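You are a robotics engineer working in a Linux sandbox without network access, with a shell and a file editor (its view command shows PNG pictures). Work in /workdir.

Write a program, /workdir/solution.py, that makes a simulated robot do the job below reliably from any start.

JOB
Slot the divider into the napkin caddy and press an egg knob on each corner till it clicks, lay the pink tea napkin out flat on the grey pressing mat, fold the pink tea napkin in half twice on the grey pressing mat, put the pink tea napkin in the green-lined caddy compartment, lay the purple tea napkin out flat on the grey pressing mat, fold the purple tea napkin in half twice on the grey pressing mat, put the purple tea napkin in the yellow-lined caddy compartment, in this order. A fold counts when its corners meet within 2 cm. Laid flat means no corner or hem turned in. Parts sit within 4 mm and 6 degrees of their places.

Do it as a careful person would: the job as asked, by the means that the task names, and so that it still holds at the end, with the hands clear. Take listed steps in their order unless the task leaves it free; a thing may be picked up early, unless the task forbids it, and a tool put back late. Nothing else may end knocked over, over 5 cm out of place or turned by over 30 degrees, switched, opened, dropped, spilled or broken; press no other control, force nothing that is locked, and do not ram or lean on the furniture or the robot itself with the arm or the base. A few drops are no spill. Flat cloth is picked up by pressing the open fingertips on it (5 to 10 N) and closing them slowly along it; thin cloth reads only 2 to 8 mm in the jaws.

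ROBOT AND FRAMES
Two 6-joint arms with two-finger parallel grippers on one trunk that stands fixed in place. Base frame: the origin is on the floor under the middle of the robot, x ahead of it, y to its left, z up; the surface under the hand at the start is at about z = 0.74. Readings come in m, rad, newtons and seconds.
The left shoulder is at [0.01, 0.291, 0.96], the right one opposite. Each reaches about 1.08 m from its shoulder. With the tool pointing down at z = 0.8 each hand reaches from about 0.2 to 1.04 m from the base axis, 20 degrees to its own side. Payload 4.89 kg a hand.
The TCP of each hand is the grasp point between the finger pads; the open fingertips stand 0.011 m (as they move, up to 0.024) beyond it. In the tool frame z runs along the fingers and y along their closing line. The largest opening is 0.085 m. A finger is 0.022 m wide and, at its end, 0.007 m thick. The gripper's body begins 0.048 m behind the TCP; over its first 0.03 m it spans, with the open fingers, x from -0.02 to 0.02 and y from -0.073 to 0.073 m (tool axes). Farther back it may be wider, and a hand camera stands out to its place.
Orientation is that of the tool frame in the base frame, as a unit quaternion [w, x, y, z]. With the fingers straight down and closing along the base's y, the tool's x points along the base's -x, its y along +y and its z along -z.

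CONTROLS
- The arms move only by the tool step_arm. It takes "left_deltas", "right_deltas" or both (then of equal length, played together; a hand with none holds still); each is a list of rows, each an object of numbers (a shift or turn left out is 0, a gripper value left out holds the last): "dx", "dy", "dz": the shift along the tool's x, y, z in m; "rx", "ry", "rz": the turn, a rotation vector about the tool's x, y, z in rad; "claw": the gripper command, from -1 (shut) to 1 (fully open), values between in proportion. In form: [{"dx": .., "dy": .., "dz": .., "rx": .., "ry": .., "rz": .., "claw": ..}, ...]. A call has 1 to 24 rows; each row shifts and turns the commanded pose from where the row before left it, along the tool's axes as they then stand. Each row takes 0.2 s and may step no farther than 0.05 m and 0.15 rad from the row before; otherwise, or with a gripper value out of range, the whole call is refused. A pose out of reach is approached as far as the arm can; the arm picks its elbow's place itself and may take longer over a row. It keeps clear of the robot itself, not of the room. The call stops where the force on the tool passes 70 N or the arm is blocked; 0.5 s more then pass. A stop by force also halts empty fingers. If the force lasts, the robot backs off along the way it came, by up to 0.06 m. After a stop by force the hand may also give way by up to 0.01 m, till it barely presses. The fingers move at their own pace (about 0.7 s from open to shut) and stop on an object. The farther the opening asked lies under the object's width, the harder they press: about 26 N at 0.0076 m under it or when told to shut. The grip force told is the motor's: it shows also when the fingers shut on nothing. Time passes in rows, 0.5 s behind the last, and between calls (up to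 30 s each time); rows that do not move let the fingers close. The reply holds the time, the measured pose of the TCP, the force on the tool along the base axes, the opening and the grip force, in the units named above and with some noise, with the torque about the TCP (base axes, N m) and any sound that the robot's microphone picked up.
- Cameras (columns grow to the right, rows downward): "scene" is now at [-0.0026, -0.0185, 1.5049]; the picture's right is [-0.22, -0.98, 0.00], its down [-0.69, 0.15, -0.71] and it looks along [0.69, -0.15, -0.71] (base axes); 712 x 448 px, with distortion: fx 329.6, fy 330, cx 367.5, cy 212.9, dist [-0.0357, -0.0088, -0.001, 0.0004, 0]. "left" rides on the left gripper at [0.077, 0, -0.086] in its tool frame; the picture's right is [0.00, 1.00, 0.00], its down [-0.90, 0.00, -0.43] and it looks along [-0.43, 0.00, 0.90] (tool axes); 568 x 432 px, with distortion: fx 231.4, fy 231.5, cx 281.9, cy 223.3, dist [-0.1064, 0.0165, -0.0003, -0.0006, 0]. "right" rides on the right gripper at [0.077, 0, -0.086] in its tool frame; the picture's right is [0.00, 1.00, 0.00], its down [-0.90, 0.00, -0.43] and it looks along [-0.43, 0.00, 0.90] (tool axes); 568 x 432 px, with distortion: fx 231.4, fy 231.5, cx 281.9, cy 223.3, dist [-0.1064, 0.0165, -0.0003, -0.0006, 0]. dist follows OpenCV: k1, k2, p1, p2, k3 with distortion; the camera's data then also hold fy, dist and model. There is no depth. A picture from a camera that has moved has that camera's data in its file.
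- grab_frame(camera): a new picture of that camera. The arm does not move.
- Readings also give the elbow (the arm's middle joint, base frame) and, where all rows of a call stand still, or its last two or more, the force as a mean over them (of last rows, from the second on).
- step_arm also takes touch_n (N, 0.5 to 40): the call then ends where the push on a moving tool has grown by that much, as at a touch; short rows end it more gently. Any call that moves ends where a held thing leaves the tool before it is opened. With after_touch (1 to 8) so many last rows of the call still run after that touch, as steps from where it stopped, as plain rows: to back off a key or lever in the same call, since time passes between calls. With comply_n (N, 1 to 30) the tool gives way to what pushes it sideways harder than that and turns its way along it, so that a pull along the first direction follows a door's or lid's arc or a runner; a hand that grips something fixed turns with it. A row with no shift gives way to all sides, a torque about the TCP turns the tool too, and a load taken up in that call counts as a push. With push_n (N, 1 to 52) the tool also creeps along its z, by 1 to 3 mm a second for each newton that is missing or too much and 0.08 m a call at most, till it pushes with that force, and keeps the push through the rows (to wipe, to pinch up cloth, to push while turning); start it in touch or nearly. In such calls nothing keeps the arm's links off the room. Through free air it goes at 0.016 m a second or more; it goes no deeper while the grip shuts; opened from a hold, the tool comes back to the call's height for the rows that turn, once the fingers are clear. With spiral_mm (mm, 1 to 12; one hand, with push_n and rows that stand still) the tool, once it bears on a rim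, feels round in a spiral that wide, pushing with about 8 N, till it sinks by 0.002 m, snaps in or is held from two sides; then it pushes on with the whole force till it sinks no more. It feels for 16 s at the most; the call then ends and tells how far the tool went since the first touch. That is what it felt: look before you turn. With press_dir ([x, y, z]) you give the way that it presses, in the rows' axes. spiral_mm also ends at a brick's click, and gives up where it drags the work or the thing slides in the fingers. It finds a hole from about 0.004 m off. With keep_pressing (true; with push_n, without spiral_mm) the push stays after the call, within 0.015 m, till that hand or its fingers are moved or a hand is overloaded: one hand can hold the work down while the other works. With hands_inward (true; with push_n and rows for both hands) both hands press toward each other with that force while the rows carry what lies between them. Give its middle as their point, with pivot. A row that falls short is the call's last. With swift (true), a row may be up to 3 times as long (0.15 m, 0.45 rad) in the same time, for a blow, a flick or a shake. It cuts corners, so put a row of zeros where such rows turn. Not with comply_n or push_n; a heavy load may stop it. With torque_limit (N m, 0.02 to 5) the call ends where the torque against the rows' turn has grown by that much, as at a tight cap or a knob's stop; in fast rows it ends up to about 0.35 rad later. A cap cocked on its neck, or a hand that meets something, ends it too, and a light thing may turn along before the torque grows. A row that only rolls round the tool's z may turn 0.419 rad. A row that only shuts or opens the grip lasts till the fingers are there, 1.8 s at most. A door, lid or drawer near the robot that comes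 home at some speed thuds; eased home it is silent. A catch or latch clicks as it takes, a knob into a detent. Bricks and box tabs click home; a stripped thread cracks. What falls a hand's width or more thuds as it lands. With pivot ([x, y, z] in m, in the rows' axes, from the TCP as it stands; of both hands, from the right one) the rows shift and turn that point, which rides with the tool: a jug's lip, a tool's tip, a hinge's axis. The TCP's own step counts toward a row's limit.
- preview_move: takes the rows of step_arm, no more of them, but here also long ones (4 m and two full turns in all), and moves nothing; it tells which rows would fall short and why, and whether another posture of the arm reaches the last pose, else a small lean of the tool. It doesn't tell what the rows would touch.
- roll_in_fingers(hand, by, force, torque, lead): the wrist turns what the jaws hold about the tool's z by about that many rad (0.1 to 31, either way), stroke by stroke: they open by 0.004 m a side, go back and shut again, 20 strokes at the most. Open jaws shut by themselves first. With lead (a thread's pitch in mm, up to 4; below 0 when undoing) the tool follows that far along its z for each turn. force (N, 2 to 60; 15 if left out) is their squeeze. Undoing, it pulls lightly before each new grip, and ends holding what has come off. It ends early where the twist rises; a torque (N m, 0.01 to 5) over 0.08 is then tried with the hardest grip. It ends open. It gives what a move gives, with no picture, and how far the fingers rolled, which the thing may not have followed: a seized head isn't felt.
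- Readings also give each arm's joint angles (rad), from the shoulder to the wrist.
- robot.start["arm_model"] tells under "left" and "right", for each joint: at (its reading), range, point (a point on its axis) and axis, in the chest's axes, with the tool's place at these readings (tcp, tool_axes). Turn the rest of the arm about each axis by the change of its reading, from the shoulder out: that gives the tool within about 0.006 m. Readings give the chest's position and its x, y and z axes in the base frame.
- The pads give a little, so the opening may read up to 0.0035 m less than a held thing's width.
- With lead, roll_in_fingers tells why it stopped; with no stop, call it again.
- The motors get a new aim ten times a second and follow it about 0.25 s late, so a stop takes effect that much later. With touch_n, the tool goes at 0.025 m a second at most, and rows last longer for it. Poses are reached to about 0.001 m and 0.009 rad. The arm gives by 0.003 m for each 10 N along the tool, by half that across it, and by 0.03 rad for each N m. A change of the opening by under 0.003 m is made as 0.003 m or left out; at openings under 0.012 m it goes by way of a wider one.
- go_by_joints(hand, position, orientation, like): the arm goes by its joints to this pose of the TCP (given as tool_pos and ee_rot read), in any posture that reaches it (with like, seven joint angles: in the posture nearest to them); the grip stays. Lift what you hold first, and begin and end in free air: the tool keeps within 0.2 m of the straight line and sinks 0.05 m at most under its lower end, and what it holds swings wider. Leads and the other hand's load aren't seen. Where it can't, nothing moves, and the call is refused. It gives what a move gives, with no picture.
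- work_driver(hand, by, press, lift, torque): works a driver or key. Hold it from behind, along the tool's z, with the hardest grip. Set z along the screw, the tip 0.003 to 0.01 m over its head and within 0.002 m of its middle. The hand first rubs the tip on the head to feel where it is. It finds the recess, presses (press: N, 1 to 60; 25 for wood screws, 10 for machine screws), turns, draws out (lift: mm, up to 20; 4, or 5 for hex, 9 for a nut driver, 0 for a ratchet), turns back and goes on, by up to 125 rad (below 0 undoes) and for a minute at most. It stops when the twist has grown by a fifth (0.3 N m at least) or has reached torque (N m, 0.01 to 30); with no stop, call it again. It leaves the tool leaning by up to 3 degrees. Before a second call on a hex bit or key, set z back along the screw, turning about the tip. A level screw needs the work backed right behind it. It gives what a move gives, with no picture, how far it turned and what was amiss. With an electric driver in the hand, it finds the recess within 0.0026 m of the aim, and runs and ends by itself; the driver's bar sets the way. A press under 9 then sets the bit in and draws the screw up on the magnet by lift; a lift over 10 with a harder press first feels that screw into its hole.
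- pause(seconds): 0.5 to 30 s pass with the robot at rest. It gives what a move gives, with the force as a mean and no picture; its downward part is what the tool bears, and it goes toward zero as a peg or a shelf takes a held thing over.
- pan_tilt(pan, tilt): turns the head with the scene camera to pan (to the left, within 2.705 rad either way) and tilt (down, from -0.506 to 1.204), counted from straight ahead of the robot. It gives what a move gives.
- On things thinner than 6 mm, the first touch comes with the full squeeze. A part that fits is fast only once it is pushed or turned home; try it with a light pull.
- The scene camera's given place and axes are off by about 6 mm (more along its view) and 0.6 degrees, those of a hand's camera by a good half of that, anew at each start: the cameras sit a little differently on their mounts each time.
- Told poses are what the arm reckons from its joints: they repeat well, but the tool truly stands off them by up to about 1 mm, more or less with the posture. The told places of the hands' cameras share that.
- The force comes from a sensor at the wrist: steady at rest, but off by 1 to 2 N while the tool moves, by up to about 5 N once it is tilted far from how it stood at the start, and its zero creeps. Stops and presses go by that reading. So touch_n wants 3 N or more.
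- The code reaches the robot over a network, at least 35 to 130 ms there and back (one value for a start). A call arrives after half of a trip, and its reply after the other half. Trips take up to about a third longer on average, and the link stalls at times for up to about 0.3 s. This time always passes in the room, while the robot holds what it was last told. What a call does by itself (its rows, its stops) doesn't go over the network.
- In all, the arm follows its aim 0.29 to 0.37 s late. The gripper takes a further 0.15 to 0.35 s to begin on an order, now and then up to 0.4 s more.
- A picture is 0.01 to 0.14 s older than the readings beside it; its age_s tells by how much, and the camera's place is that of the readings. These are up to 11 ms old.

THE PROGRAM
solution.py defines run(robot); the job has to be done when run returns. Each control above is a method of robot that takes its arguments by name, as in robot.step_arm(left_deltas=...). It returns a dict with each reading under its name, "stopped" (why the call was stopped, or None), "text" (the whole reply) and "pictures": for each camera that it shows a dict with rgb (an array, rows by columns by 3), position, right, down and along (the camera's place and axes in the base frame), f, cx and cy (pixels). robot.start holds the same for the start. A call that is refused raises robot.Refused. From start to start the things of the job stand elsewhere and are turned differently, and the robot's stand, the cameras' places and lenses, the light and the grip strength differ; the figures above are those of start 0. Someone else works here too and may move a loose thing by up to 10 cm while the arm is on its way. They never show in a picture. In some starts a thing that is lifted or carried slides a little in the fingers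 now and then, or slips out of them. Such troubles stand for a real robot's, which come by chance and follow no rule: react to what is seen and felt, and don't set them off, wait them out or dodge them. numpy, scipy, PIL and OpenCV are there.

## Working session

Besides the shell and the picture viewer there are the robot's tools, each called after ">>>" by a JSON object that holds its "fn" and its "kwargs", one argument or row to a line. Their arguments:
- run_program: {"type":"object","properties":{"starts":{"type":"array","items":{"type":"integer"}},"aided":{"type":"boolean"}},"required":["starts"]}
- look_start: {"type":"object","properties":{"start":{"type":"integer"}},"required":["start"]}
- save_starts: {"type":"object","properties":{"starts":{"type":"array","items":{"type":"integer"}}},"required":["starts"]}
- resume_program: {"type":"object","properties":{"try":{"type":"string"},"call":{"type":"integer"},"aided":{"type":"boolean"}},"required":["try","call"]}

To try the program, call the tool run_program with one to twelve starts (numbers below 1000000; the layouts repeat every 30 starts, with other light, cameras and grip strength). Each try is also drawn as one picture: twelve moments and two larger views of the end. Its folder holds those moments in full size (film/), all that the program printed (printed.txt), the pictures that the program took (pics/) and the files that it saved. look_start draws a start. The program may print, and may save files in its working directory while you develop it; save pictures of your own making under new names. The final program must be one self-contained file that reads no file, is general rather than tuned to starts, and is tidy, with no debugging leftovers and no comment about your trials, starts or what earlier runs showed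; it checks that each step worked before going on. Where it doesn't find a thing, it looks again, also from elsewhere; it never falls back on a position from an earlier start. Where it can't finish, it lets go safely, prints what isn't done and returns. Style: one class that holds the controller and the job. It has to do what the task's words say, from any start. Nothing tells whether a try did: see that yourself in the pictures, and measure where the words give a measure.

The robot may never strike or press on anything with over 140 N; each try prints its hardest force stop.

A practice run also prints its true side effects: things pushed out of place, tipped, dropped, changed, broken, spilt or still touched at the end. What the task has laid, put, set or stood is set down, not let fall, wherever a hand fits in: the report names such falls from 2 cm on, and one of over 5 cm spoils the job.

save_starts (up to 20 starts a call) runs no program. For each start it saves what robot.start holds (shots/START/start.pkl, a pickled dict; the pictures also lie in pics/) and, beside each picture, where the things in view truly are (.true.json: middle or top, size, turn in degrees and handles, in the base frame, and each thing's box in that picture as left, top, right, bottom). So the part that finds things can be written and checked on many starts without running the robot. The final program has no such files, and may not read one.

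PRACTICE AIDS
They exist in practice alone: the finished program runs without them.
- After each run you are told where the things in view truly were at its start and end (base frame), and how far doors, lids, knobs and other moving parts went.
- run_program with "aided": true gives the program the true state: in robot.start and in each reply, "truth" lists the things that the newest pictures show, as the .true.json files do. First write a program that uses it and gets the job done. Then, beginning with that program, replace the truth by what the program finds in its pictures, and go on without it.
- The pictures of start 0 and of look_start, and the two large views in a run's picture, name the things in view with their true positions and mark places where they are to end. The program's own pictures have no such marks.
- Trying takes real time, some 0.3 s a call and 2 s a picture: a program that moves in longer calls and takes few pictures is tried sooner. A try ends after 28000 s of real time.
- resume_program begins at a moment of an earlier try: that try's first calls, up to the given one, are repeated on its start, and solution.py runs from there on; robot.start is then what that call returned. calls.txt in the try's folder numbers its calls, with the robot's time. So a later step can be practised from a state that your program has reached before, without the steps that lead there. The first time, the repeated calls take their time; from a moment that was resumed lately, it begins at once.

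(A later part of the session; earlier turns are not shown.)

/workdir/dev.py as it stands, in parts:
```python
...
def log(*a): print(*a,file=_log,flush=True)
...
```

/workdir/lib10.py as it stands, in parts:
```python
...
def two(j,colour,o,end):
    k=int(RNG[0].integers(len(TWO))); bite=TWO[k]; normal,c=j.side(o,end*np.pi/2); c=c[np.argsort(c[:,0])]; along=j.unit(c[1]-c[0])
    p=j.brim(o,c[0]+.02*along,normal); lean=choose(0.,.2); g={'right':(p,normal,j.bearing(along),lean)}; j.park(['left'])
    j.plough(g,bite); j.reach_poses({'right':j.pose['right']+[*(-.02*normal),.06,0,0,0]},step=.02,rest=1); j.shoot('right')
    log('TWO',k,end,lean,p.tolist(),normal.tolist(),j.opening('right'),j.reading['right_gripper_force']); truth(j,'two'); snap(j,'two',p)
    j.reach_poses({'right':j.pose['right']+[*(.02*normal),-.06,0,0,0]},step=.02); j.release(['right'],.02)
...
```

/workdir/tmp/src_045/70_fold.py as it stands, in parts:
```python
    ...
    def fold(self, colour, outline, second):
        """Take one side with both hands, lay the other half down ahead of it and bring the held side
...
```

>>> {"fn": "run_program", "kwargs": {
  "starts": [31,32,33,34,35,36,37,38,39,40,41,42],
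  "aided": true
}}

```text
start 31: the program ran to its end; ended at 1294 s after 572 calls; force stops 9, the hardest at 70 N; side effects: none; picture: runs/046_start31/film.png
truly, at the start (base frame, m): napkin caddy middle [0.735, -0.41, 0.76], turned 103.0 degrees; caddy divider middle [0.626, -0.058, 0.771], turned -107.0 degrees; egg knob middle [0.527, -0.169, 0.76], turned -25.0 degrees; egg knob middle [0.458, 0.077, 0.76], turned 8.0 degrees; egg knob middle [0.41, -0.016, 0.76], turned 54.0 degrees; egg knob middle [0.504, -0.08, 0.76], turned -94.0 degrees; tea napkin middle [0.468, 0.323, 0.756], its own corners [[0.513, 0.409, 0.742], [0.477, 0.322, 0.741], [0.428, 0.212, 0.741], [0.498, 0.331, 0.762]], 18% lying open; grey pressing mat top [0.553, -0.058, 0.745], turned -90.0 degrees; green-lined caddy compartment top [0.828, -0.389, 0.748], turned 103.0 degrees; tea napkin middle [0.73, 0.24, 0.756], its own corners [[0.617, 0.238, 0.756], [0.694, 0.216, 0.741], [0.834, 0.196, 0.741], [0.72, 0.296, 0.769]], 23% lying open; yellow-lined caddy compartment top [0.641, -0.431, 0.748], turned 103.0 degrees
truly, at the end (base frame, m): napkin caddy middle [0.735, -0.41, 0.76], turned 103.0 degrees; caddy divider middle [0.736, -0.41, 0.778], turned -77.0 degrees; egg knob middle [0.563, -0.535, 0.788], turned -63.0 degrees; egg knob middle [0.526, -0.371, 0.788], turned -49.0 degrees; egg knob middle [0.908, -0.285, 0.788], turned 20.0 degrees; egg knob middle [0.945, -0.448, 0.788], turned -117.0 degrees; tea napkin middle [0.527, -0.068, 0.746], its own corners [[0.665, 0.085, 0.748], [0.381, 0.06, 0.752], [0.39, -0.222, 0.753], [0.678, -0.201, 0.746]], 99% lying open; grey pressing mat top [0.553, -0.058, 0.745], turned -90.0 degrees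; green-lined caddy compartment top [0.829, -0.388, 0.748], turned 103.0 degrees; tea napkin middle [0.73, 0.24, 0.756], its own corners [[0.617, 0.238, 0.756], [0.694, 0.216, 0.741], [0.834, 0.196, 0.741], [0.72, 0.296, 0.769]], 23% lying open; yellow-lined caddy compartment top [0.642, -0.431, 0.748], turned 103.0 degrees

start 32: the program ran to its end; ended at 1201 s after 562 calls; force stops 5, the hardest at 70 N; side effects: none; picture: runs/046_start32/film.png
truly, at the start (base frame, m): napkin caddy middle [0.704, -0.336, 0.76], turned -97.0 degrees; caddy divider middle [0.677, -0.044, 0.771], turned -86.0 degrees; egg knob middle [0.633, -0.05, 0.76], turned 84.0 degrees; egg knob middle [0.46, 0.0, 0.76], turned 44.0 degrees; egg knob middle [0.568, -0.091, 0.76], turned 28.0 degrees; egg knob middle [0.632, 0.128, 0.76], turned -126.0 degrees; tea napkin middle [0.491, 0.344, 0.76], its own corners [[0.537, 0.441, 0.742], [0.51, 0.34, 0.741], [0.443, 0.229, 0.741], [0.511, 0.358, 0.785]], 20% lying open; grey pressing mat top [0.603, -0.008, 0.745], turned -90.0 degrees; green-lined caddy compartment top [0.609, -0.324, 0.748], turned -97.0 degrees; tea napkin middle [0.789, 0.329, 0.757], its own corners [[0.682, 0.341, 0.752], [0.764, 0.299, 0.741], [0.88, 0.268, 0.741], [0.781, 0.383, 0.741]], 19% lying open; yellow-lined caddy compartment top [0.8, -0.347, 0.748], turned -97.0 degrees
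truly, at the end (base frame, m): napkin caddy middle [0.705, -0.335, 0.76], turned -97.0 degrees; caddy divider middle [0.705, -0.336, 0.778], turned -97.0 degrees; egg knob middle [0.91, -0.276, 0.788], turned 55.0 degrees; egg knob middle [0.5, -0.395, 0.788], turned -7.0 degrees; egg knob middle [0.521, -0.228, 0.788], turned 9.0 degrees; egg knob middle [0.889, -0.443, 0.788], turned -170.0 degrees; tea napkin middle [0.371, 0.105, 0.624], its own corners [[0.404, 0.124, 0.568], [0.375, 0.167, 0.456], [0.369, 0.033, 0.524], [0.393, 0.052, 0.76]], 12% lying open; grey pressing mat top [0.603, -0.008, 0.745], turned -90.0 degrees; green-lined caddy compartment top [0.61, -0.324, 0.748], turned -97.0 degrees; tea napkin middle [0.789, 0.329, 0.757], its own corners [[0.682, 0.341, 0.752], [0.764, 0.299, 0.741], [0.88, 0.268, 0.741], [0.781, 0.383, 0.741]], 19% lying open; yellow-lined caddy compartment top [0.8, -0.347, 0.748], turned -97.0 degrees

start 33: the program ran to its end; ended at 904 s after 427 calls; force stops 15, the hardest at 70 N; side effects: nc pink napkin on the floor; picture: runs/046_start33/film.png
truly, at the start (base frame, m): napkin caddy middle [0.644, -0.491, 0.76], turned -108.0 degrees; caddy divider middle [0.488, -0.182, 0.771], turned -105.0 degrees; egg knob middle [0.581, -0.188, 0.76], turned -115.0 degrees; egg knob middle [0.638, -0.144, 0.76], turned -93.0 degrees; egg knob middle [0.418, -0.151, 0.76], turned -78.0 degrees; egg knob middle [0.693, -0.075, 0.76], turned 49.0 degrees; tea napkin middle [0.467, 0.236, 0.758], its own corners [[0.53, 0.317, 0.741], [0.48, 0.235, 0.741], [0.4, 0.141, 0.741], [0.494, 0.207, 0.777]], 17% lying open; grey pressing mat top [0.553, -0.108, 0.745], turned -90.0 degrees; green-lined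 caddy compartment top [0.552, -0.462, 0.748], turned -108.0 degrees; tea napkin middle [0.712, 0.163, 0.756], its own corners [[0.588, 0.228, 0.741], [0.669, 0.181, 0.741], [0.797, 0.085, 0.741], [0.799, 0.239, 0.741]], 29% lying open; yellow-lined caddy compartment top [0.735, -0.52, 0.748], turned -108.0 degrees
truly, at the end (base frame, m): napkin caddy middle [0.643, -0.49, 0.76], turned -108.0 degrees; caddy divider middle [0.643, -0.49, 0.778], turned -108.0 degrees; egg knob middle [0.482, -0.35, 0.788], turned -133.0 degrees; egg knob middle [0.804, -0.63, 0.788], turned -133.0 degrees; egg knob middle [0.431, -0.511, 0.788], turned -140.0 degrees; egg knob middle [0.856, -0.47, 0.788], turned 21.0 degrees; tea napkin middle [0.275, -0.072, 0.027], its own corners [[0.27, -0.06, 0.0], [0.44, -0.077, 0.006], [0.18, -0.044, 0.057], [0.283, -0.12, 0.014]], 33% lying open; grey pressing mat top [0.553, -0.108, 0.745], turned -90.0 degrees; green-lined caddy compartment top [0.552, -0.461, 0.748], turned -108.0 degrees; tea napkin middle [0.712, 0.163, 0.756], its own corners [[0.588, 0.228, 0.741], [0.669, 0.181, 0.741], [0.797, 0.085, 0.741], [0.799, 0.239, 0.741]], 29% lying open; yellow-lined caddy compartment top [0.735, -0.519, 0.748], turned -108.0 degrees

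start 34: the program ran to its end; ended at 748 s after 351 calls; force stops 8, the hardest at 70 N; side effects: none; picture: runs/046_start34/film.png
truly, at the start (base frame, m): napkin caddy middle [0.674, -0.429, 0.76], turned -91.0 degrees; caddy divider middle [0.628, -0.095, 0.771], turned -83.0 degrees; egg knob middle [0.45, -0.176, 0.76], turned -162.0 degrees; egg knob middle [0.416, -0.089, 0.76], turned 25.0 degrees; egg knob middle [0.535, -0.132, 0.76], turned -111.0 degrees; egg knob middle [0.648, -0.235, 0.76], turned -132.0 degrees; tea napkin middle [0.453, 0.255, 0.759], its own corners [[0.526, 0.328, 0.743], [0.468, 0.255, 0.741], [0.38, 0.175, 0.741], [0.456, 0.24, 0.788]], 19% lying open; grey pressing mat top [0.553, -0.108, 0.745], turned -90.0 degrees; green-lined caddy compartment top [0.578, -0.427, 0.748], turned -91.0 degrees; tea napkin middle [0.699, 0.169, 0.754], its own corners [[0.579, 0.216, 0.743], [0.65, 0.157, 0.741], [0.799, 0.082, 0.741], [0.784, 0.229, 0.741]], 25% lying open; yellow-lined caddy compartment top [0.77, -0.431, 0.748], turned -91.0 degrees
truly, at the end (base frame, m): napkin caddy middle [0.675, -0.43, 0.76], turned -91.0 degrees; caddy divider middle [0.676, -0.43, 0.778], turned -91.0 degrees; egg knob middle [0.478, -0.51, 0.788], turned 150.0 degrees; egg knob middle [0.481, -0.342, 0.788], turned -7.0 degrees; egg knob middle [0.869, -0.518, 0.788], turned -164.0 degrees; egg knob middle [0.873, -0.35, 0.788], turned -149.0 degrees; tea napkin middle [0.593, -0.112, 0.749], its own corners [[0.648, 0.034, 0.746], [0.607, -0.209, 0.747], [0.476, -0.279, 0.749], [0.464, 0.013, 0.746]], 71% lying open; grey pressing mat top [0.553, -0.108, 0.745], turned -90.0 degrees; green-lined caddy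 compartment top [0.579, -0.428, 0.748], turned -91.0 degrees; tea napkin middle [0.699, 0.169, 0.754], its own corners [[0.579, 0.216, 0.743], [0.65, 0.157, 0.741], [0.799, 0.082, 0.741], [0.784, 0.229, 0.741]], 25% lying open; yellow-lined caddy compartment top [0.771, -0.432, 0.748], turned -91.0 degrees; twig nest middle [0.49, 0.84, 0.747], turned -90.0 degrees

start 35: the program ran to its end; ended at 1106 s after 513 calls; force stops 7, the hardest at 100 N; side effects: none; picture: runs/046_start35/film.png
truly, at the start (base frame, m): napkin caddy middle [0.627, -0.412, 0.76], turned -102.0 degrees; caddy divider middle [0.54, -0.044, 0.771], turned -64.0 degrees; egg knob middle [0.643, -0.139, 0.76], turned -11.0 degrees; egg knob middle [0.729, -0.2, 0.76], turned 160.0 degrees; egg knob middle [0.658, -0.044, 0.76], turned 97.0 degrees; egg knob middle [0.744, -0.068, 0.76], turned 7.0 degrees; tea napkin middle [0.48, 0.282, 0.757], its own corners [[0.512, 0.38, 0.742], [0.544, 0.253, 0.741], [0.471, 0.176, 0.741], [0.405, 0.271, 0.778]], 26% lying open; grey pressing mat top [0.603, -0.058, 0.745], turned -90.0 degrees; green-lined caddy compartment top [0.533, -0.392, 0.748], turned -102.0 degrees; tea napkin middle [0.754, 0.24, 0.754], its own corners [[0.632, 0.3, 0.742], [0.681, 0.228, 0.755], [0.853, 0.229, 0.741], [0.837, 0.328, 0.741]], 32% lying open; yellow-lined caddy compartment top [0.721, -0.432, 0.748], turned -102.0 degrees
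truly, at the end (base frame, m): napkin caddy middle [0.627, -0.412, 0.76], turned -102.0 degrees; caddy divider middle [0.631, -0.395, 0.776], turned -102.0 degrees; egg knob middle [0.418, -0.453, 0.788], turned -64.0 degrees; egg knob middle [0.802, -0.534, 0.788], turned 125.0 degrees; egg knob middle [0.453, -0.289, 0.788], turned 72.0 degrees; egg knob middle [0.836, -0.37, 0.788], turned -11.0 degrees; tea napkin middle [0.588, -0.053, 0.747], its own corners [[0.721, -0.201, 0.749], [0.734, 0.067, 0.753], [0.457, 0.103, 0.752], [0.439, -0.179, 0.754]], 95% lying open; grey pressing mat top [0.603, -0.058, 0.745], turned -90.0 degrees; green-lined caddy compartment top [0.533, -0.392, 0.748], turned -102.0 degrees; tea napkin middle [0.754, 0.24, 0.754], its own corners [[0.632, 0.3, 0.742], [0.681, 0.228, 0.755], [0.853, 0.229, 0.741], [0.837, 0.328, 0.741]], 32% lying open; yellow-lined caddy compartment top [0.721, -0.431, 0.748], turned -102.0 degrees

start 36: the program ran to its end; ended at 75 s after 38 calls; force stops 0; side effects: none; picture: runs/046_start36/film.png
truly, at the start (base frame, m): napkin caddy middle [0.738, -0.451, 0.76], turned -95.0 degrees; caddy divider middle [0.655, -0.061, 0.771], turned -98.0 degrees; egg knob middle [0.785, -0.189, 0.76], turned -108.0 degrees; egg knob middle [0.81, -0.274, 0.76], turned 8.0 degrees; egg knob middle [0.546, -0.036, 0.76], turned -54.0 degrees; egg knob middle [0.571, 0.047, 0.76], turned -80.0 degrees; tea napkin middle [0.541, 0.216, 0.755], its own corners [[0.571, 0.307, 0.741], [0.558, 0.206, 0.741], [0.518, 0.111, 0.741], [0.513, 0.166, 0.756]], 18% lying open; grey pressing mat top [0.653, -0.108, 0.745], turned -90.0 degrees; green-lined caddy compartment top [0.642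, -0.442, 0.748], turned -95.0 degrees; tea napkin middle [0.856, 0.221, 0.756], its own corners [[0.744, 0.223, 0.748], [0.827, 0.2, 0.741], [0.962, 0.173, 0.741], [0.848, 0.267, 0.741]], 21% lying open; yellow-lined caddy compartment top [0.833, -0.46, 0.748], turned -95.0 degrees
truly, at the end (base frame, m): napkin caddy middle [0.738, -0.451, 0.76], turned -95.0 degrees; caddy divider middle [0.709, -0.164, 0.75], turned -98.0 degrees; egg knob middle [0.785, -0.189, 0.76], turned -108.0 degrees; egg knob middle [0.81, -0.274, 0.76], turned 8.0 degrees; egg knob middle [0.546, -0.036, 0.76], turned -54.0 degrees; egg knob middle [0.571, 0.047, 0.76], turned -80.0 degrees; tea napkin middle [0.541, 0.216, 0.755], its own corners [[0.571, 0.307, 0.741], [0.558, 0.206, 0.741], [0.518, 0.111, 0.741], [0.513, 0.166, 0.756]], 18% lying open; grey pressing mat top [0.653, -0.108, 0.745], turned -90.0 degrees; green-lined caddy compartment top [0.642, -0.442, 0.748], turned -95.0 degrees; tea napkin middle [0.856, 0.221, 0.756], its own corners [[0.744, 0.223, 0.748], [0.827, 0.2, 0.741], [0.962, 0.173, 0.741], [0.848, 0.267, 0.741]], 21% lying open; yellow-lined caddy compartment top [0.833, -0.46, 0.748], turned -95.0 degrees

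start 37: the program ran to its end; ended at 527 s after 293 calls; force stops 0; side effects: none; picture: runs/046_start37/film.png
truly, at the start (base frame, m): napkin caddy middle [0.704, -0.407, 0.76], turned 103.0 degrees; caddy divider middle [0.697, -0.124, 0.771], turned -79.0 degrees; egg knob middle [0.781, -0.016, 0.76], turned -84.0 degrees; egg knob middle [0.523, 0.014, 0.76], turned 85.0 degrees; egg knob middle [0.519, -0.042, 0.76], turned 164.0 degrees; egg knob middle [0.612, -0.158, 0.76], turned -159.0 degrees; tea napkin middle [0.534, 0.286, 0.762], its own corners [[0.551, 0.381, 0.741], [0.557, 0.276, 0.74], [0.502, 0.181, 0.741], [0.556, 0.292, 0.795]], 18% lying open; grey pressing mat top [0.653, -0.058, 0.745], turned -90.0 degrees; green-lined caddy compartment top [0.798, -0.385, 0.748], turned 103.0 degrees; tea napkin middle [0.823, 0.264, 0.755], its own corners [[0.704, 0.305, 0.751], [0.734, 0.247, 0.747], [0.946, 0.23, 0.741], [0.855, 0.38, 0.744]], 30% lying open; yellow-lined caddy compartment top [0.611, -0.429, 0.748], turned 103.0 degrees
truly, at the end (base frame, m): napkin caddy middle [0.709, -0.408, 0.76], turned 104.0 degrees; caddy divider middle [0.708, -0.416, 0.776], turned -75.0 degrees; egg knob middle [0.881, -0.239, 0.751], turned 105.0 degrees; egg knob middle [0.845, -0.261, 0.751], turned 110.0 degrees; egg knob middle [0.864, -0.216, 0.751], turned 81.0 degrees; egg knob middle [0.804, -0.181, 0.756], turned 167.0 degrees; tea napkin middle [0.534, 0.286, 0.762], its own corners [[0.551, 0.381, 0.741], [0.557, 0.276, 0.74], [0.502, 0.181, 0.741], [0.556, 0.292, 0.795]], 18% lying open; grey pressing mat top [0.653, -0.058, 0.745], turned -90.0 degrees; green-lined caddy compartment top [0.802,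 -0.385, 0.748], turned 104.0 degrees; tea napkin middle [0.823, 0.264, 0.755], its own corners [[0.704, 0.305, 0.751], [0.734, 0.247, 0.747], [0.946, 0.23, 0.741], [0.855, 0.38, 0.744]], 30% lying open; yellow-lined caddy compartment top [0.615, -0.43, 0.748], turned 104.0 degrees

start 38: the program ran to its end; ended at 1755 s after 729 calls; force stops 0; side effects: none; picture: runs/046_start38/film.png
truly, at the start (base frame, m): napkin caddy middle [0.845, -0.401, 0.76], turned 92.0 degrees; caddy divider middle [0.823, 0.006, 0.771], turned -96.0 degrees; egg knob middle [0.717, 0.025, 0.76], turned 67.0 degrees; egg knob middle [0.678, 0.097, 0.76], turned 24.0 degrees; egg knob middle [0.763, -0.105, 0.76], turned 166.0 degrees; egg knob middle [0.621, 0.057, 0.76], turned -18.0 degrees; tea napkin middle [0.634, 0.342, 0.757], its own corners [[0.671, 0.433, 0.741], [0.647, 0.339, 0.74], [0.599, 0.23, 0.741], [0.677, 0.348, 0.776]], 19% lying open; grey pressing mat top [0.753, -0.008, 0.745], turned -90.0 degrees; green-lined caddy compartment top [0.941, -0.397, 0.748], turned 92.0 degrees; tea napkin middle [0.899, 0.343, 0.756], its own corners [[0.782, 0.336, 0.751], [0.851, 0.311, 0.747], [1.008, 0.371, 0.741], [0.856, 0.45, 0.742]], 28% lying open; yellow-lined caddy compartment top [0.749, -0.405, 0.748], turned 92.0 degrees
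truly, at the end (base frame, m): napkin caddy middle [0.846, -0.401, 0.76], turned 92.0 degrees; caddy divider middle [0.846, -0.402, 0.778], turned -88.0 degrees; egg knob middle [0.646, -0.326, 0.788], turned 33.0 degrees; egg knob middle [1.045, -0.477, 0.788], turned -12.0 degrees; egg knob middle [0.653, -0.493, 0.788], turned 126.0 degrees; egg knob middle [1.038, -0.309, 0.788], turned -45.0 degrees; tea napkin middle [0.733, -0.008, 0.746], its own corners [[0.878, 0.137, 0.747], [0.884, -0.153, 0.746], [0.589, -0.161, 0.746], [0.586, 0.131, 0.752]], 99% lying open; grey pressing mat top [0.753, -0.008, 0.745], turned -90.0 degrees; green-lined caddy compartment top [0.941, -0.397, 0.748], turned 92.0 degrees; tea napkin middle [0.899, 0.343, 0.756], its own corners [[0.782, 0.336, 0.751], [0.851, 0.311, 0.747], [1.008, 0.371, 0.741], [0.856, 0.45, 0.742]], 28% lying open; yellow-lined caddy compartment top [0.75, -0.405, 0.748], turned 92.0 degrees

start 39: the program ran to its end; ended at 732 s after 330 calls; force stops 0; side effects: none; picture: runs/046_start39/film.png
truly, at the start (base frame, m): napkin caddy middle [0.807, -0.439, 0.76], turned -99.0 degrees; caddy divider middle [0.735, -0.119, 0.771], turned -93.0 degrees; egg knob middle [0.673, -0.179, 0.76], turned 107.0 degrees; egg knob middle [0.7, 0.029, 0.76], turned 88.0 degrees; egg knob middle [0.683, -0.104, 0.76], turned -111.0 degrees; egg knob middle [0.634, -0.015, 0.76], turned -67.0 degrees; tea napkin middle [0.579, 0.293, 0.761], its own corners [[0.597, 0.385, 0.741], [0.608, 0.277, 0.741], [0.543, 0.183, 0.741], [0.603, 0.313, 0.776]], 19% lying open; grey pressing mat top [0.703, -0.058, 0.745], turned -90.0 degrees; green-lined caddy compartment top [0.712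, -0.424, 0.748], turned -99.0 degrees; tea napkin middle [0.834, 0.286, 0.759], its own corners [[0.726, 0.297, 0.751], [0.801, 0.267, 0.741], [0.936, 0.248, 0.741], [0.833, 0.348, 0.761]], 19% lying open; yellow-lined caddy compartment top [0.902, -0.454, 0.748], turned -99.0 degrees
truly, at the end (base frame, m): napkin caddy middle [0.807, -0.439, 0.76], turned -99.0 degrees; caddy divider middle [0.807, -0.439, 0.778], turned -99.0 degrees; egg knob middle [0.627, -0.325, 0.788], turned 96.0 degrees; egg knob middle [1.014, -0.387, 0.788], turned 65.0 degrees; egg knob middle [0.987, -0.553, 0.788], turned -144.0 degrees; egg knob middle [0.6, -0.491, 0.788], turned -116.0 degrees; tea napkin middle [0.686, -0.046, 0.747], its own corners [[0.826, -0.194, 0.746], [0.829, 0.079, 0.764], [0.548, 0.109, 0.747], [0.533, -0.187, 0.746]], 96% lying open; grey pressing mat top [0.703, -0.058, 0.745], turned -90.0 degrees; green-lined caddy compartment top [0.712, -0.424, 0.748], turned -99.0 degrees; tea napkin middle [0.834, 0.286, 0.759], its own corners [[0.726, 0.297, 0.751], [0.801, 0.267, 0.741], [0.936, 0.248, 0.741], [0.833, 0.348, 0.761]], 19% lying open; yellow-lined caddy compartment top [0.902, -0.454, 0.748], turned -99.0 degrees

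start 40: the program ran to its end; ended at 1293 s after 566 calls; force stops 0; side effects: none; picture: runs/046_start40/film.png
truly, at the start (base frame, m): napkin caddy middle [0.766, -0.389, 0.76], turned -99.0 degrees; caddy divider middle [0.708, -0.016, 0.771], turned -77.0 degrees; egg knob middle [0.616, -0.124, 0.76], turned -127.0 degrees; egg knob middle [0.609, -0.034, 0.76], turned 87.0 degrees; egg knob middle [0.688, -0.191, 0.76], turned 167.0 degrees; egg knob middle [0.562, -0.085, 0.76], turned -37.0 degrees; tea napkin middle [0.598, 0.302, 0.763], its own corners [[0.606, 0.415, 0.741], [0.622, 0.293, 0.741], [0.59, 0.198, 0.742], [0.603, 0.27, 0.785]], 18% lying open; grey pressing mat top [0.703, -0.058, 0.745], turned -90.0 degrees; green-lined caddy compartment top [0.671, -0.373, 0.748], turned -99.0 degrees; tea napkin middle [0.859, 0.255, 0.755], its own corners [[0.729, 0.303, 0.753], [0.827, 0.25, 0.741], [0.938, 0.275, 0.741], [0.927, 0.357, 0.741]], 31% lying open; yellow-lined caddy compartment top [0.861, -0.405, 0.748], turned -99.0 degrees
truly, at the end (base frame, m): napkin caddy middle [0.766, -0.39, 0.76], turned -99.0 degrees; caddy divider middle [0.766, -0.39, 0.778], turned -99.0 degrees; egg knob middle [0.946, -0.505, 0.788], turned -158.0 degrees; egg knob middle [0.587, -0.274, 0.788], turned 66.0 degrees; egg knob middle [0.973, -0.339, 0.788], turned 153.0 degrees; egg knob middle [0.559, -0.44, 0.788], turned -78.0 degrees; tea napkin middle [0.688, -0.076, 0.746], its own corners [[0.827, 0.078, 0.753], [0.534, 0.06, 0.746], [0.551, -0.232, 0.746], [0.839, -0.2, 0.749]], 97% lying open; grey pressing mat top [0.703, -0.058, 0.745], turned -90.0 degrees; green-lined caddy compartment top [0.671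, -0.374, 0.748], turned -99.0 degrees; tea napkin middle [0.859, 0.255, 0.755], its own corners [[0.729, 0.303, 0.753], [0.827, 0.25, 0.741], [0.938, 0.275, 0.741], [0.927, 0.357, 0.741]], 31% lying open; yellow-lined caddy compartment top [0.861, -0.405, 0.748], turned -99.0 degrees

start 41: the program ran to its end; ended at 1240 s after 537 calls; force stops 4, the hardest at 70 N; side effects: none; picture: runs/046_start41/film.png
truly, at the start (base frame, m): napkin caddy middle [0.665, -0.361, 0.76], turned -95.0 degrees; caddy divider middle [0.65, 0.036, 0.771], turned -86.0 degrees; egg knob middle [0.514, -0.034, 0.76], turned -151.0 degrees; egg knob middle [0.57, -0.08, 0.76], turned 134.0 degrees; egg knob middle [0.606, -0.007, 0.76], turned -26.0 degrees; egg knob middle [0.701, -0.14, 0.76], turned -57.0 degrees; tea napkin middle [0.506, 0.327, 0.757], its own corners [[0.542, 0.425, 0.741], [0.526, 0.315, 0.741], [0.496, 0.209, 0.741], [0.467, 0.281, 0.753]], 19% lying open; grey pressing mat top [0.603, -0.008, 0.745], turned -90.0 degrees; green-lined caddy compartment top [0.57, -0.352, 0.748], turned -95.0 degrees; tea napkin middle [0.778, 0.372, 0.755], its own corners [[0.652, 0.384, 0.747], [0.749, 0.355, 0.741], [0.877, 0.328, 0.741], [0.794, 0.495, 0.741]], 30% lying open; yellow-lined caddy compartment top [0.761, -0.37, 0.748], turned -95.0 degrees
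truly, at the end (base frame, m): napkin caddy middle [0.666, -0.361, 0.76], turned -95.0 degrees; caddy divider middle [0.666, -0.361, 0.778], turned -95.0 degrees; egg knob middle [0.463, -0.427, 0.788], turned 160.0 degrees; egg knob middle [0.478, -0.259, 0.788], turned 112.0 degrees; egg knob middle [0.854, -0.462, 0.788], turned -65.0 degrees; egg knob middle [0.869, -0.295, 0.788], turned -72.0 degrees; tea napkin middle [0.586, -0.003, 0.747], its own corners [[0.451, 0.155, 0.751], [0.442, -0.132, 0.746], [0.727, -0.154, 0.755], [0.742, 0.123, 0.75]], 96% lying open; grey pressing mat top [0.603, -0.008, 0.745], turned -90.0 degrees; green-lined caddy compartment top [0.57, -0.352, 0.748], turned -95.0 degrees; tea napkin middle [0.778, 0.372, 0.755], its own corners [[0.652, 0.384, 0.747], [0.749, 0.355, 0.741], [0.877, 0.328, 0.741], [0.794, 0.495, 0.741]], 30% lying open; yellow-lined caddy compartment top [0.762, -0.37, 0.748], turned -95.0 degrees

start 42: the program ran to its end; ended at 1204 s after 551 calls; force stops 1, the hardest at 70 N; side effects: none; picture: runs/046_start42/film.png
truly, at the start (base frame, m): napkin caddy middle [0.677, -0.351, 0.76], turned -66.0 degrees; caddy divider middle [0.628, 0.062, 0.771], turned -98.0 degrees; egg knob middle [0.535, -0.059, 0.76], turned -11.0 degrees; egg knob middle [0.712, -0.028, 0.76], turned 97.0 degrees; egg knob middle [0.575, 0.184, 0.76], turned -86.0 degrees; egg knob middle [0.778, -0.054, 0.76], turned -180.0 degrees; tea napkin middle [0.584, 0.358, 0.755], its own corners [[0.627, 0.445, 0.741], [0.591, 0.33, 0.741], [0.555, 0.258, 0.741], [0.601, 0.325, 0.762]], 17% lying open; grey pressing mat top [0.653, 0.042, 0.745], turned -90.0 degrees; green-lined caddy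 compartment top [0.589, -0.39, 0.748], turned -66.0 degrees; tea napkin middle [0.801, 0.339, 0.755], its own corners [[0.684, 0.361, 0.751], [0.767, 0.317, 0.741], [0.911, 0.267, 0.741], [0.771, 0.381, 0.762]], 22% lying open; yellow-lined caddy compartment top [0.765, -0.313, 0.748], turned -66.0 degrees
truly, at the end (base frame, m): napkin caddy middle [0.677, -0.351, 0.76], turned -66.0 degrees; caddy divider middle [0.678, -0.351, 0.778], turned -66.0 degrees; egg knob middle [0.531, -0.507, 0.788], turned -62.0 degrees; egg knob middle [0.89, -0.349, 0.788], turned 67.0 degrees; egg knob middle [0.464, -0.353, 0.788], turned -136.0 degrees; egg knob middle [0.823, -0.196, 0.788], turned 170.0 degrees; tea napkin middle [0.647, 0.035, 0.747], its own corners [[0.507, 0.19, 0.75], [0.797, 0.169, 0.753], [0.778, -0.091, 0.763], [0.513, -0.085, 0.746]], 95% lying open; grey pressing mat top [0.653, 0.042, 0.745], turned -90.0 degrees; green-lined caddy compartment top [0.589, -0.39, 0.748], turned -66.0 degrees; tea napkin middle [0.801, 0.339, 0.755], its own corners [[0.684, 0.361, 0.751], [0.767, 0.317, 0.741], [0.911, 0.267, 0.741], [0.771, 0.381, 0.762]], 22% lying open; yellow-lined caddy compartment top [0.765, -0.313, 0.748], turned -66.0 degrees
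```

```bash
cd /workdir; for d in runs/046_*; do echo "== $d $(grep -E 'STUCK|END|ASSEMBLED' $d/log.txt | cut -c1-40 | tr '\n' ' ') lays $(grep -c '^TRUE lay' $d/log.txt) folds $(grep -c '^TRUE fold1' $d/log.txt)"; done; grep -h -B2 "passed its limit" runs/046_start{31,33}/log.txt | sed -E 's/\(the readings.*//; s/^(TRUE|DRAW|lower)(.{40}).*/\1\2/' | cut -c1-210 | head -24
```

```text
== runs/046_start31 ASSEMBLED 204.2 178.50849771499634 END 1293.8 2727.449768304825  lays 6 folds 2
== runs/046_start32 ASSEMBLED 185.4 152.57704520225525 STUCK the pink napkin was not found END 1201.4 2415.6100203990936  lays 6 folds 2
== runs/046_start33 ASSEMBLED 204.8 177.60460782051086 STUCK the pink napkin was not found END 904.1 1941.7546963691711  lays 1 folds 1
== runs/046_start34 ASSEMBLED 230.9 222.37204337120056 STUCK not flat END 748.2 1623.6315295696259  lays 4 folds 0
== runs/046_start35 ASSEMBLED 218.9 202.78052592277527 END 1106.3 2452.6165163517  lays 4 folds 3
== runs/046_start36 STUCK the divider lies on its side END 75.0 67.60851311683655  lays 0 folds 0
== runs/046_start37 STUCK an egg knob did not click on END 526.5 658.5609974861145  lays 0 folds 0
== runs/046_start38 ASSEMBLED 182.8 148.08164834976196 STUCK not flat END 1755.4 3451.8865838050842  lays 13 folds 3
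== runs/046_start39 ASSEMBLED 211.3 181.10059547424316 STUCK not flat END 732.0 1425.6299600601196  lays 1 folds 0
== runs/046_start40 ASSEMBLED 185.9 165.37594151496887 END 1292.7 2711.7551918029785  lays 3 folds 2
== runs/046_start41 ASSEMBLED 194.2 176.9579212665558 END 1239.9 2777.936217069626  lays 4 folds 3
== runs/046_start42 ASSEMBLED 215.4 203.46058702468872 END 1204.2 2547.349193572998  lays 9 folds 2
PRESS {'left': ([-0.01, 0.14, 0.01], [-1.4, 2.2, 14.2], array([ 0.0015, -0.0013,  0.001 ])), 'right': ([-0.16, -0.24, -0.01], [0.5, 0.4, 11.9], array([-0.0168, -0.0037, -0.0004]))}
  . t=555.7/1145 n10 l 0.4155 0.0722 0.7707 f-3.1+2.1+14.7 o1.6 g36 r 0.4276 -0.1879 0.7706 f-0.1+1.5+2.2 o1.6 g30 {'push_n': 14.0} 
  . t=556.3/1148 n3 l 0.4154 0.0726 0.7710 f-0.1-0.4+0.7 o1.6 g36 r 0.4291 -0.1877 0.7707 f+0.8+0.4+1.4 o1.6 g36  ['stops so far: 1, the hardest at 70 N', 'stopped in row 1 (right hand): the force on the tool p
--
  . t=887.9/2075 n3 l 0.4050 0.0676 0.7701 f-3.1+3.6+17.6 o22.8 g0 r 0.4037 -0.1915 0.7700 f+3.4+1.2+13.8 o23.2 g3 {'push_n': 14.0} ['stops so far: 1, the hardest at 70 N']
PRESS {'left': ([0.03, 0.09, 0.0], [-3.1, 3.6, 17.6], array([-0.    , -0.0028, -0.0016])), 'right': ([-0.18, 0.49, 0.01], [3.4, 1.2, 13.8], array([-0.0014,  0.0043,  0.0012]))}
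  . t=889.4/2079 n10 l 0.4087 0.0679 0.7702 f+0.4+0.3+2.4 o0.0 g29 r 0.4074 -0.1915 0.7707 f+0.3-0.2+1.2 o0.0 g0 {'push_n': 14.0} ['stops so far: 2, the hardest at 70 N', 'stopped in row 5 (right hand): the for
  . t=890.8/2083 n3 l 0.4135 0.0669 0.7700 f+0.6+2.0+5.6 o0.0 g29 r 0.4131 -0.1912 0.7704 f+0.9+0.0+1.0 o0.0 g0 {'push_n': 14.0} ['stops so far: 3, the hardest at 70 N', 'stopped in row 3 (right hand): the forc
--
  . t=914.4/2105 n3 l 0.4102 0.0649 0.7699 f-2.9+2.7+16.3 o22.4 g2 r 0.4046 -0.1941 0.7700 f-1.5-0.7+14.1 o22.8 g1 {'push_n': 14.0} ['stops so far: 3, the hardest at 70 N']
PRESS {'left': ([0.03, 0.15, -0.01], [-2.9, 2.7, 16.3], array([-0.0028,  0.    , -0.0054])), 'right': ([-0.1, 0.19, 0.06], [-1.5, -0.7, 14.1], array([ 0.    ,  0.0028, -0.004 ]))}
  . t=915.9/2109 n10 l 0.4139 0.0642 0.7703 f-2.5+0.6+7.7 o2.0 g4 r 0.4082 -0.1937 0.7701 f+0.1+0.7+0.6 o0.0 g2 {'push_n': 14.0} ['stops so far: 4, the hardest at 70 N', 'stopped in row 5 (right hand): the forc
--
PRESS {'left': ([0.04, 0.06, 0.02], [-0.5, 2.4, 13.3], array([0.0055, 0.0012, 0.0019])), 'right': ([-0.12, -0.01, 0.03], [0.3, -0.8, 14.0], array([-0.0069, -0.0026,  0.0019]))}
  . t=940.4/2135 n12 l 0.3993 0.0719 0.7701 f-1.3+0.0+4.0 o12.0 g0 r 0.3913 -0.1901 0.7703 f-0.2+0.1+1.0 o10.0 g1 {'push_n': 14.0} ['stops so far: 4, the hardest at 70 N', 'stopped in row 5 (left hand): the hel
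  . t=942.9/2141 n3 l 0.4060 0.0722 0.7699 f-10.1+6.5+38.6 o0.0 g29 r 0.4003 -0.1897 0.7727 f+0.7+0.5+3.4 o1.6 g36 {'push_n': 14.0} ['stops so far: 5, the hardest at 70 N', 'stopped in row 3 (left hand): the fo
--
  . t=965.7/2162 n3 l 0.3931 0.0669 0.7692 f-1.4+2.1+13.4 o26.4 g1 r 0.3935 -0.1867 0.7691 f-0.5-1.2+16.5 o26.4 g2 {'push_n': 14.0} ['stops so far: 5, the hardest at 70 N']
PRESS {'left': ([0.02, 0.04, 0.01], [-1.4, 2.1, 13.4], array([0.004 , 0.0001, 0.0005])), 'right': ([-0.12, 0.02, 0.0], [-0.5, -1.2, 16.5], array([-0.0026, -0.0015,  0.0006]))}
  . t=968.0/2168 n12 l 0.4019 0.0670 0.7704 f+0.1+0.7+4.0 o2.4 g7 r 0.4029 -0.1866 0.7702 f-2.2+0.8+5.7 o2.0 g14 {'push_n': 14.0} ['stops so far: 6, the hardest at 70 N', 'stopped in row 9 (right hand): the for
--
  . t=1152.5/2486 n3 l 0.4335 0.0777 0.7693 f-2.3+0.0+15.7 o26.0 g1 r 0.6594 0.0827 0.7695 f-2.3-1.0+17.1 o26.8 g2 {'push_n': 14.0} ['stops so far: 6, the hardest at 70 N']
PRESS {'left': ([-0.1, 0.03, -0.02], [-2.3, 0.0, 15.7], array([-0.0058, -0.0004, -0.0046])), 'right': ([-0.41, 0.19, -0.06], [-2.3, -1.0, 17.1], array([ 0.0058, -0.0056, -0.0027]))}
  . t=1156.0/2499 n12 l 0.4342 0.0667 0.7701 f-2.1+2.3+11.3 o1.6 g36 r 0.6601 0.0715 0.7707 f+0.2+1.6+1.8 o2.7 g3 {'push_n': 14.0} ['stops so far: 7, the hardest at 70 N', 'stopped in row 12 (left hand): the fo
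```

```bash
cd /workdir; cat > t13.py <<'E'
import re,glob,sys
for d in sorted(glob.glob(f'runs/{sys.argv[1]}_*')):
    L=open(d+'/log.txt').read().split('\n'); last=0; out=[]
    for i,l in enumerate(L):
        m=re.search(r'stopped in row (\d+) \((\w+) hand\): the force on the tool passed',l)
        if m:
            h=m.group(2)[0]; p=re.search(' '+h+r' (\S+) (\S+) (\S+) f(\S+) o(\S+)',l); n=re.search(r' n(\d+)',l).group(1); pn=re.search(r"push_n': (\d+)",l)
            out.append('%s r%s/%s (%.2f %.2f %.3f) o%s p%s'%(h,m.group(1),n,*map(float,p.groups()[:3]),p.group(5),pn and pn.group(1)))
    if out: print(d[-2:],' | '.join(out))
E
python3 t13.py 046; grep -h "force stop\|passed" runs/046_start35/printed.txt | head; grep -n "hardest at 100" runs/046_start35/log.txt | head -1 | cut -c1-330
```

```text
31 r r1/3 (0.43 -0.19 0.771) o1.6 pNone | r r5/10 (0.41 -0.19 0.771) o0.0 p14 | r r3/3 (0.41 -0.19 0.770) o0.0 p14 | r r5/10 (0.41 -0.19 0.770) o0.0 p14 | l r3/3 (0.41 0.07 0.770) o0.0 p14 | r r9/12 (0.40 -0.19 0.770) o2.0 p14 | l r12/12 (0.43 0.07 0.770) o1.6 p14 | r r2/10 (0.42 -0.18 0.771) o13.2 p14 | r r3/3 (0.42 -0.17 0.771) o0.0 p14
32 r r16/16 (0.47 -0.13 0.772) o1.9 p20 | r r1/3 (0.48 -0.13 0.770) o1.5 p14 | l r10/10 (0.47 0.14 0.771) o1.1 p14 | l r6/6 (0.41 0.16 0.769) o40.0 pNone | l r15/16 (0.41 0.12 0.770) o2.2 p12
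33 r r3/3 (0.41 -0.21 0.770) o21.1 p14 | r r6/10 (0.41 -0.21 0.770) o1.5 p14 | r r3/3 (0.42 -0.21 0.770) o0.0 p14 | r r2/10 (0.41 -0.20 0.770) o16.7 p14 | r r3/3 (0.42 -0.20 0.770) o0.0 p14 | r r2/10 (0.40 -0.20 0.770) o6.8 p14 | r r3/3 (0.41 -0.20 0.770) o0.0 p14 | r r3/10 (0.41 -0.20 0.770) o10.8 p14 | r r3/3 (0.41 -0.20 0.770) o0.0 p14 | r r12/12 (0.40 -0.20 0.770) o0.0 p14 | r r5/10 (0.41 -0.20 0.770) o0.0 p14 | r r3/3 (0.42 -0.20 0.770) o0.0 p14 | r r9/12 (0.40 -0.20 0.771) o0.0 p14 | r r9/12 (0.40 -0.20 0.772) o0.9 p14 | r r13/16 (0.42 -0.20 0.772) o2.0 p20
34 r r8/12 (0.44 -0.22 0.771) o1.6 p14 | r r9/12 (0.42 -0.20 0.772) o0.0 p14 | r r6/12 (0.40 -0.21 0.771) o12.2 p14 | r r14/16 (0.42 -0.20 0.771) o1.9 p12 | r r3/3 (0.41 -0.24 0.771) o22.4 p14 | r r4/10 (0.41 -0.24 0.771) o12.5 p14 | r r3/3 (0.41 -0.23 0.770) o3.2 p14 | r r7/12 (0.44 -0.25 0.771) o4.8 p14
35 r r2/10 (0.47 -0.19 0.770) o15.1 p14 | r r3/3 (0.47 -0.19 0.770) o0.0 p14 | r r2/5 (0.51 0.11 0.770) o2.9 pNone | r r4/4 (0.51 0.12 0.767) o37.1 pNone | r r16/16 (0.50 -0.15 0.770) o2.5 p32 | r r10/12 (0.46 -0.19 0.770) o1.4 p14 | r r13/16 (0.47 -0.20 0.772) o1.4 p32
41 r r12/12 (0.49 -0.11 0.770) o1.6 p14 | r r12/12 (0.48 -0.15 0.772) o0.0 p20 | r r3/3 (0.49 -0.15 0.770) o1.6 p14 | r r22/22 (0.47 -0.11 0.772) o2.1 p20
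42 l r2/3 (0.50 0.17 0.770) o1.6 p14
277:  . t=542.8/1123 n4 r 0.5072 0.1204 0.7667 f-0.1+1.7+4.2 o37.1 g0  ['stops so far: 4, the hardest at 100 N', 'stopped in row 4 (right hand): the force on the tool passed its limit at 100 N (the readings are from after the stop)']
```

```bash
cd /workdir; cat > t14.py <<'E'
import re,glob,sys,numpy as np,ast,collections
np.set_printoptions(precision=0,suppress=True,linewidth=200)
C=lambda m:np.array(ast.literal_eval(m[m.index('[['):m.index(']]')+2]))
lay=collections.defaultdict(list); fold=collections.defaultdict(list); two=collections.defaultdict(list); bite=collections.defaultdict(list)
for d in sorted(glob.glob(f'runs/{sys.argv[1]}_*')):
    L=open(d+'/log.txt').read().split('\n'); s=d[-2:]
    for i,l in enumerate(L):
        if l.startswith('BITE'):
            b=l[5:l.index(')')+1]; o=ast.literal_eval(l[l.index('{'):]); bite[b]+= [round(1000*v[0],1) for v in o.values()]
        if l.startswith('LAID'): lx=float(l.split()[1])
        if l.startswith('TRUE lay'):
            c=C(l); f=np.argsort(-c[:,0])[:2]; f=f[np.argsort(-c[f,1])]; op=float(l[l.index(']]')+2:].split()[0])
            lay[' '.join(l.split()[2:4])].append('%s:%.2f %d dx%d,%d z%d,%d'%(s,op,1000*np.linalg.norm(c[f[0],:2]-c[f[1],:2]),*(1000*(c[f,0]-lx)),*(1000*(c[f,2]-.745))))
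        if l.startswith('TRUE mid'):
            M=C(l); v=l.split()[2]; lo=np.argsort(M[:,0])[:2]; up=np.argsort(M[:,0])[2:]; lo=lo[np.argsort(-M[lo,1])]; up=up[np.argsort(-M[up,1])]
        if l.startswith('TRUE fold1'):
            c=C(l); fold[v].append(s+' '+' '.join(str(1000*(c[up[k]]-c[lo[k]])) for k in (0,1))); prev=c
        if l.startswith('TWO'):
            a=l.split(); c=C(L[i+1]); k=0 if a[2]=='1' else 1; off=1000*(prev[lo[k]]-prev[up[k]])
            two[a[1]].append('%s lean%s bottom out %d,%d  open %.1f z lo %d up %d'%(s,a[3],off[1]*int(a[2]),-off[0],1000*float(a[-2]),1000*(c[lo[k],2]-.745),1000*(c[up[k],2]-.745)))
for k in sorted(lay): print(k,' | '.join(lay[k]))
for k in sorted(fold): print(k,' | '.join(fold[k]))
for k in sorted(two): print('TWO',k); print('   '+'\n   '.join(two[k]))
for k in sorted(bite): b=np.array(bite[k]); print(k,len(b),'miss',(b<.5).sum(),'thin',((b>.5)&(b<1.3)).sum(),'thick',(b>4).sum())
E
python3 t14.py 046
```

```text
v0 i0.020 38:0.86 284 dx-44,-30 z12,2 | 40:0.96 274 dx-7,-11 z7,1
v0 i0.040 31:0.99 286 dx-23,-10 z3,1 | 38:0.87 286 dx-49,-29 z11,1
v1 i0.020 42:0.96 271 dx-3,1 z11,1
v1 i0.040 31:0.97 279 dx-8,-6 z4,1 | 32:0.81 278 dx-28,-5 z1,2 | 34:0.98 292 dx-10,-14 z1,1 | 38:0.87 284 dx-45,-42 z11,3 | 40:0.97 278 dx-9,2 z8,4 | 41:0.98 283 dx-10,1 z10,1
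v2 i0.020 35:0.96 278 dx-23,-4 z13,1 | 38:0.97 291 dx1,-7 z2,12 | 38:0.98 280 dx-9,-5 z8,1 | 41:0.98 286 dx8,-9 z2,19 | 41:0.96 285 dx-10,-12 z16,1 | 42:0.99 274 dx-24,-15 z0,14 | 42:0.86 216 dx-9,-10 z13,8 | 42:0.95 260 dx9,-9 z8,18
v2 i0.040 31:0.84 223 dx-8,-14 z8,5 | 32:0.95 281 dx7,-13 z1,1 | 32:0.98 286 dx1,-9 z1,3 | 33:0.98 288 dx11,-7 z1,13 | 34:0.92 251 dx-27,-24 z9,12 | 35:0.95 268 dx-4,-17 z8,4 | 38:0.88 283 dx-39,-25 z10,4
v3 i0.020 31:0.86 281 dx-27,-38 z2,13 | 31:0.87 246 dx-17,2 z11,3 | 35:0.96 283 dx19,5 z13,1 | 38:0.89 282 dx-39,-12 z10,3 | 42:0.86 276 dx-19,-13 z8,10
v3 i0.040 32:0.98 274 dx9,-15 z1,9 | 34:0.84 238 dx-44,11 z1,3 | 38:0.97 277 dx-3,-8 z11,11
v4 i0.020 31:0.95 289 dx-15,-6 z1,2 | 38:0.86 223 dx-12,-36 z1,7 | 38:0.89 277 dx-47,-37 z9,4 | 38:0.86 282 dx-49,-37 z9,2 | 41:0.96 277 dx3,-11 z5,10 | 42:0.95 284 dx-18,0 z3,1 | 42:0.94 286 dx-23,-16 z1,1 | 42:0.95 277 dx-22,-16 z1,5 | 42:0.86 269 dx-35,-35 z19,9
v4 i0.040 32:0.85 202 dx-7,-17 z6,17 | 34:0.93 219 dx-7,-73 z1,3 | 35:0.97 277 dx-22,2 z3,1 | 38:0.94 276 dx-12,-8 z10,6 | 40:0.96 284 dx-12,5 z1,1
v5 i0.020 39:0.40 270 dx-23,-293 z3,3
v5 i0.040 32:0.36 275 dx-11,-286 z10,0 | 38:0.88 254 dx-60,-25 z10,24
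v0 35 [ 0. -8. -4.] [ 2. -3.  1.] | 40 [ 0. -8.  2.] [-15.  10.   7.]
v2 31 [ -9. -12.   0.] [-13.   2.  15.] | 33 [-13. -22.   1.] [ 9.  3. 14.] | 35 [ 3. -2. 12.] [2. 7. 6.] | 35 [-8. -3. 17.] [ 3.  8. -1.] | 41 [ 9. -4.  7.] [-24.   8.   3.] | 41 [ 28. -14.  16.] [19.  0.  8.]
v3 32 [-21. -10.  16.] [-6. -1.  0.] | 40 [-15. -13.   2.] [ 0.  3. 14.] | 42 [-25.  -4.   5.] [-10.  11.  -2.]
v4 31 [ 0. -1.  5.] [-11.   2.   7.] | 32 [-10.  -4.   2.] [13.  2.  8.] | 38 [21. -4.  1.] [-5.  2.  1.] | 38 [-6. -2.  8.] [23.  5.  0.] | 41 [-5. -8. -6.] [25.  1.  4.] | 42 [7. 8. 2.] [17. 18. 16.]
v5 38 [ -8. -13.   5.] [2. 2. 0.]
TWO 0
   31 lean0.2 bottom out 2,-11  open 1.2 z lo 3 up 88
   31 lean0.0 bottom out 2,-13  open 8.8 z lo 1 up 86
   33 lean0.0 bottom out 22,-13  open 1.5 z lo 80 up 84
   35 lean0.2 bottom out 2,3  open 8.6 z lo 2 up 83
   35 lean0.2 bottom out 7,2  open 2.9 z lo 80 up 86
   38 lean0.0 bottom out 3,21  open 1.5 z lo 2 up 72
   38 lean0.0 bottom out 12,-8  open 2.0 z lo 70 up 94
TWO 1
   31 lean0.0 bottom out 1,0  open 2.0 z lo 6 up 73
   32 lean0.2 bottom out -1,-6  open 1.9 z lo 1 up 73
   33 lean0.0 bottom out 3,8  open 2.0 z lo 79 up 101
   35 lean0.0 bottom out 7,0  open 2.9 z lo 2 up 0
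   38 lean0.2 bottom out 5,23  open 0.0 z lo 6 up 3
   40 lean0.2 bottom out 3,0  open 7.7 z lo 12 up 92
   41 lean0.2 bottom out 8,-5  open 1.6 z lo 8 up 79
   42 lean0.0 bottom out 4,-25  open 2.0 z lo 7 up 71
TWO 2
   32 lean0.2 bottom out 9,-20  open 1.1 z lo 2 up 82
   32 lean0.2 bottom out 2,12  open 1.5 z lo 86 up 87
   35 lean0.0 bottom out -3,2  open 2.5 z lo 91 up 108
   35 lean0.2 bottom out 8,3  open 1.4 z lo 9 up 85
   40 lean0.2 bottom out 8,0  open 2.6 z lo 10 up 68
   40 lean0.2 bottom out 10,-15  open 1.6 z lo 79 up 84
   42 lean0.0 bottom out 17,17  open 2.0 z lo 81 up 70
TWO 3
   35 lean0.2 bottom out 3,-8  open 2.2 z lo 9 up 84
   38 lean0.0 bottom out 2,2  open 2.4 z lo 83 up 92
   40 lean0.2 bottom out 12,-14  open 1.6 z lo 4 up 85
   41 lean0.0 bottom out 4,9  open 3.2 z lo 66 up 79
   41 lean0.2 bottom out 8,-24  open 2.3 z lo 4 up 73
   41 lean0.0 bottom out 13,27  open 3.7 z lo 80 up 82
   41 lean0.2 bottom out 0,18  open 2.1 z lo 80 up 102
   42 lean0.0 bottom out -7,7  open 2.8 z lo 64 up 71
TWO 4
   31 lean0.2 bottom out 11,-9  open 1.6 z lo 9 up 70
   32 lean0.0 bottom out 4,-9  open 1.5 z lo 3 up 79
   38 lean0.0 bottom out 2,-5  open 1.5 z lo 1 up 83
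   38 lean0.0 bottom out 2,-6  open 2.0 z lo 69 up 80
   41 lean0.2 bottom out 1,24  open 0.0 z lo 2 up 2
   42 lean0.0 bottom out 10,-10  open 1.6 z lo 9 up 70
(0.022, -0.005, 0.0, 14.0, 0.03) 62 miss 9 thin 5 thick 0
(0.022, -0.01, 0.0, 14.0, 0.03) 58 miss 28 thin 5 thick 0
(0.026, -0.022, 0.0, 12.0, 0.03) 36 miss 1 thin 0 thick 0
(0.026, 0.006, 0.0008, 14.0, 0.03) 176 miss 39 thin 8 thick 0
(0.028, 0.004, 0.0018, 20.0, 0.03) 6 miss 1 thin 0 thick 0
(0.036, 0.005, 0.0012, 32.0, 0.03) 7 miss 0 thin 1 thick 0
(0.036, 0.005, 0.0018, 20.0, 0.03) 8 miss 1 thin 0 thick 2
(0.036, 0.005, 0.0022, 10.0, 0.03) 7 miss 0 thin 1 thick 2
(0.036, 0.006, 0.0014, 12.0, 0.04) 112 miss 1 thin 1 thick 6
(0.04, 0.006, 0.0022, 10.0, 0.08) 17 miss 0 thin 0 thick 0
(0.046, 0.005, 0.0018, 20.0, 0.03) 8 miss 0 thin 0 thick 0
```

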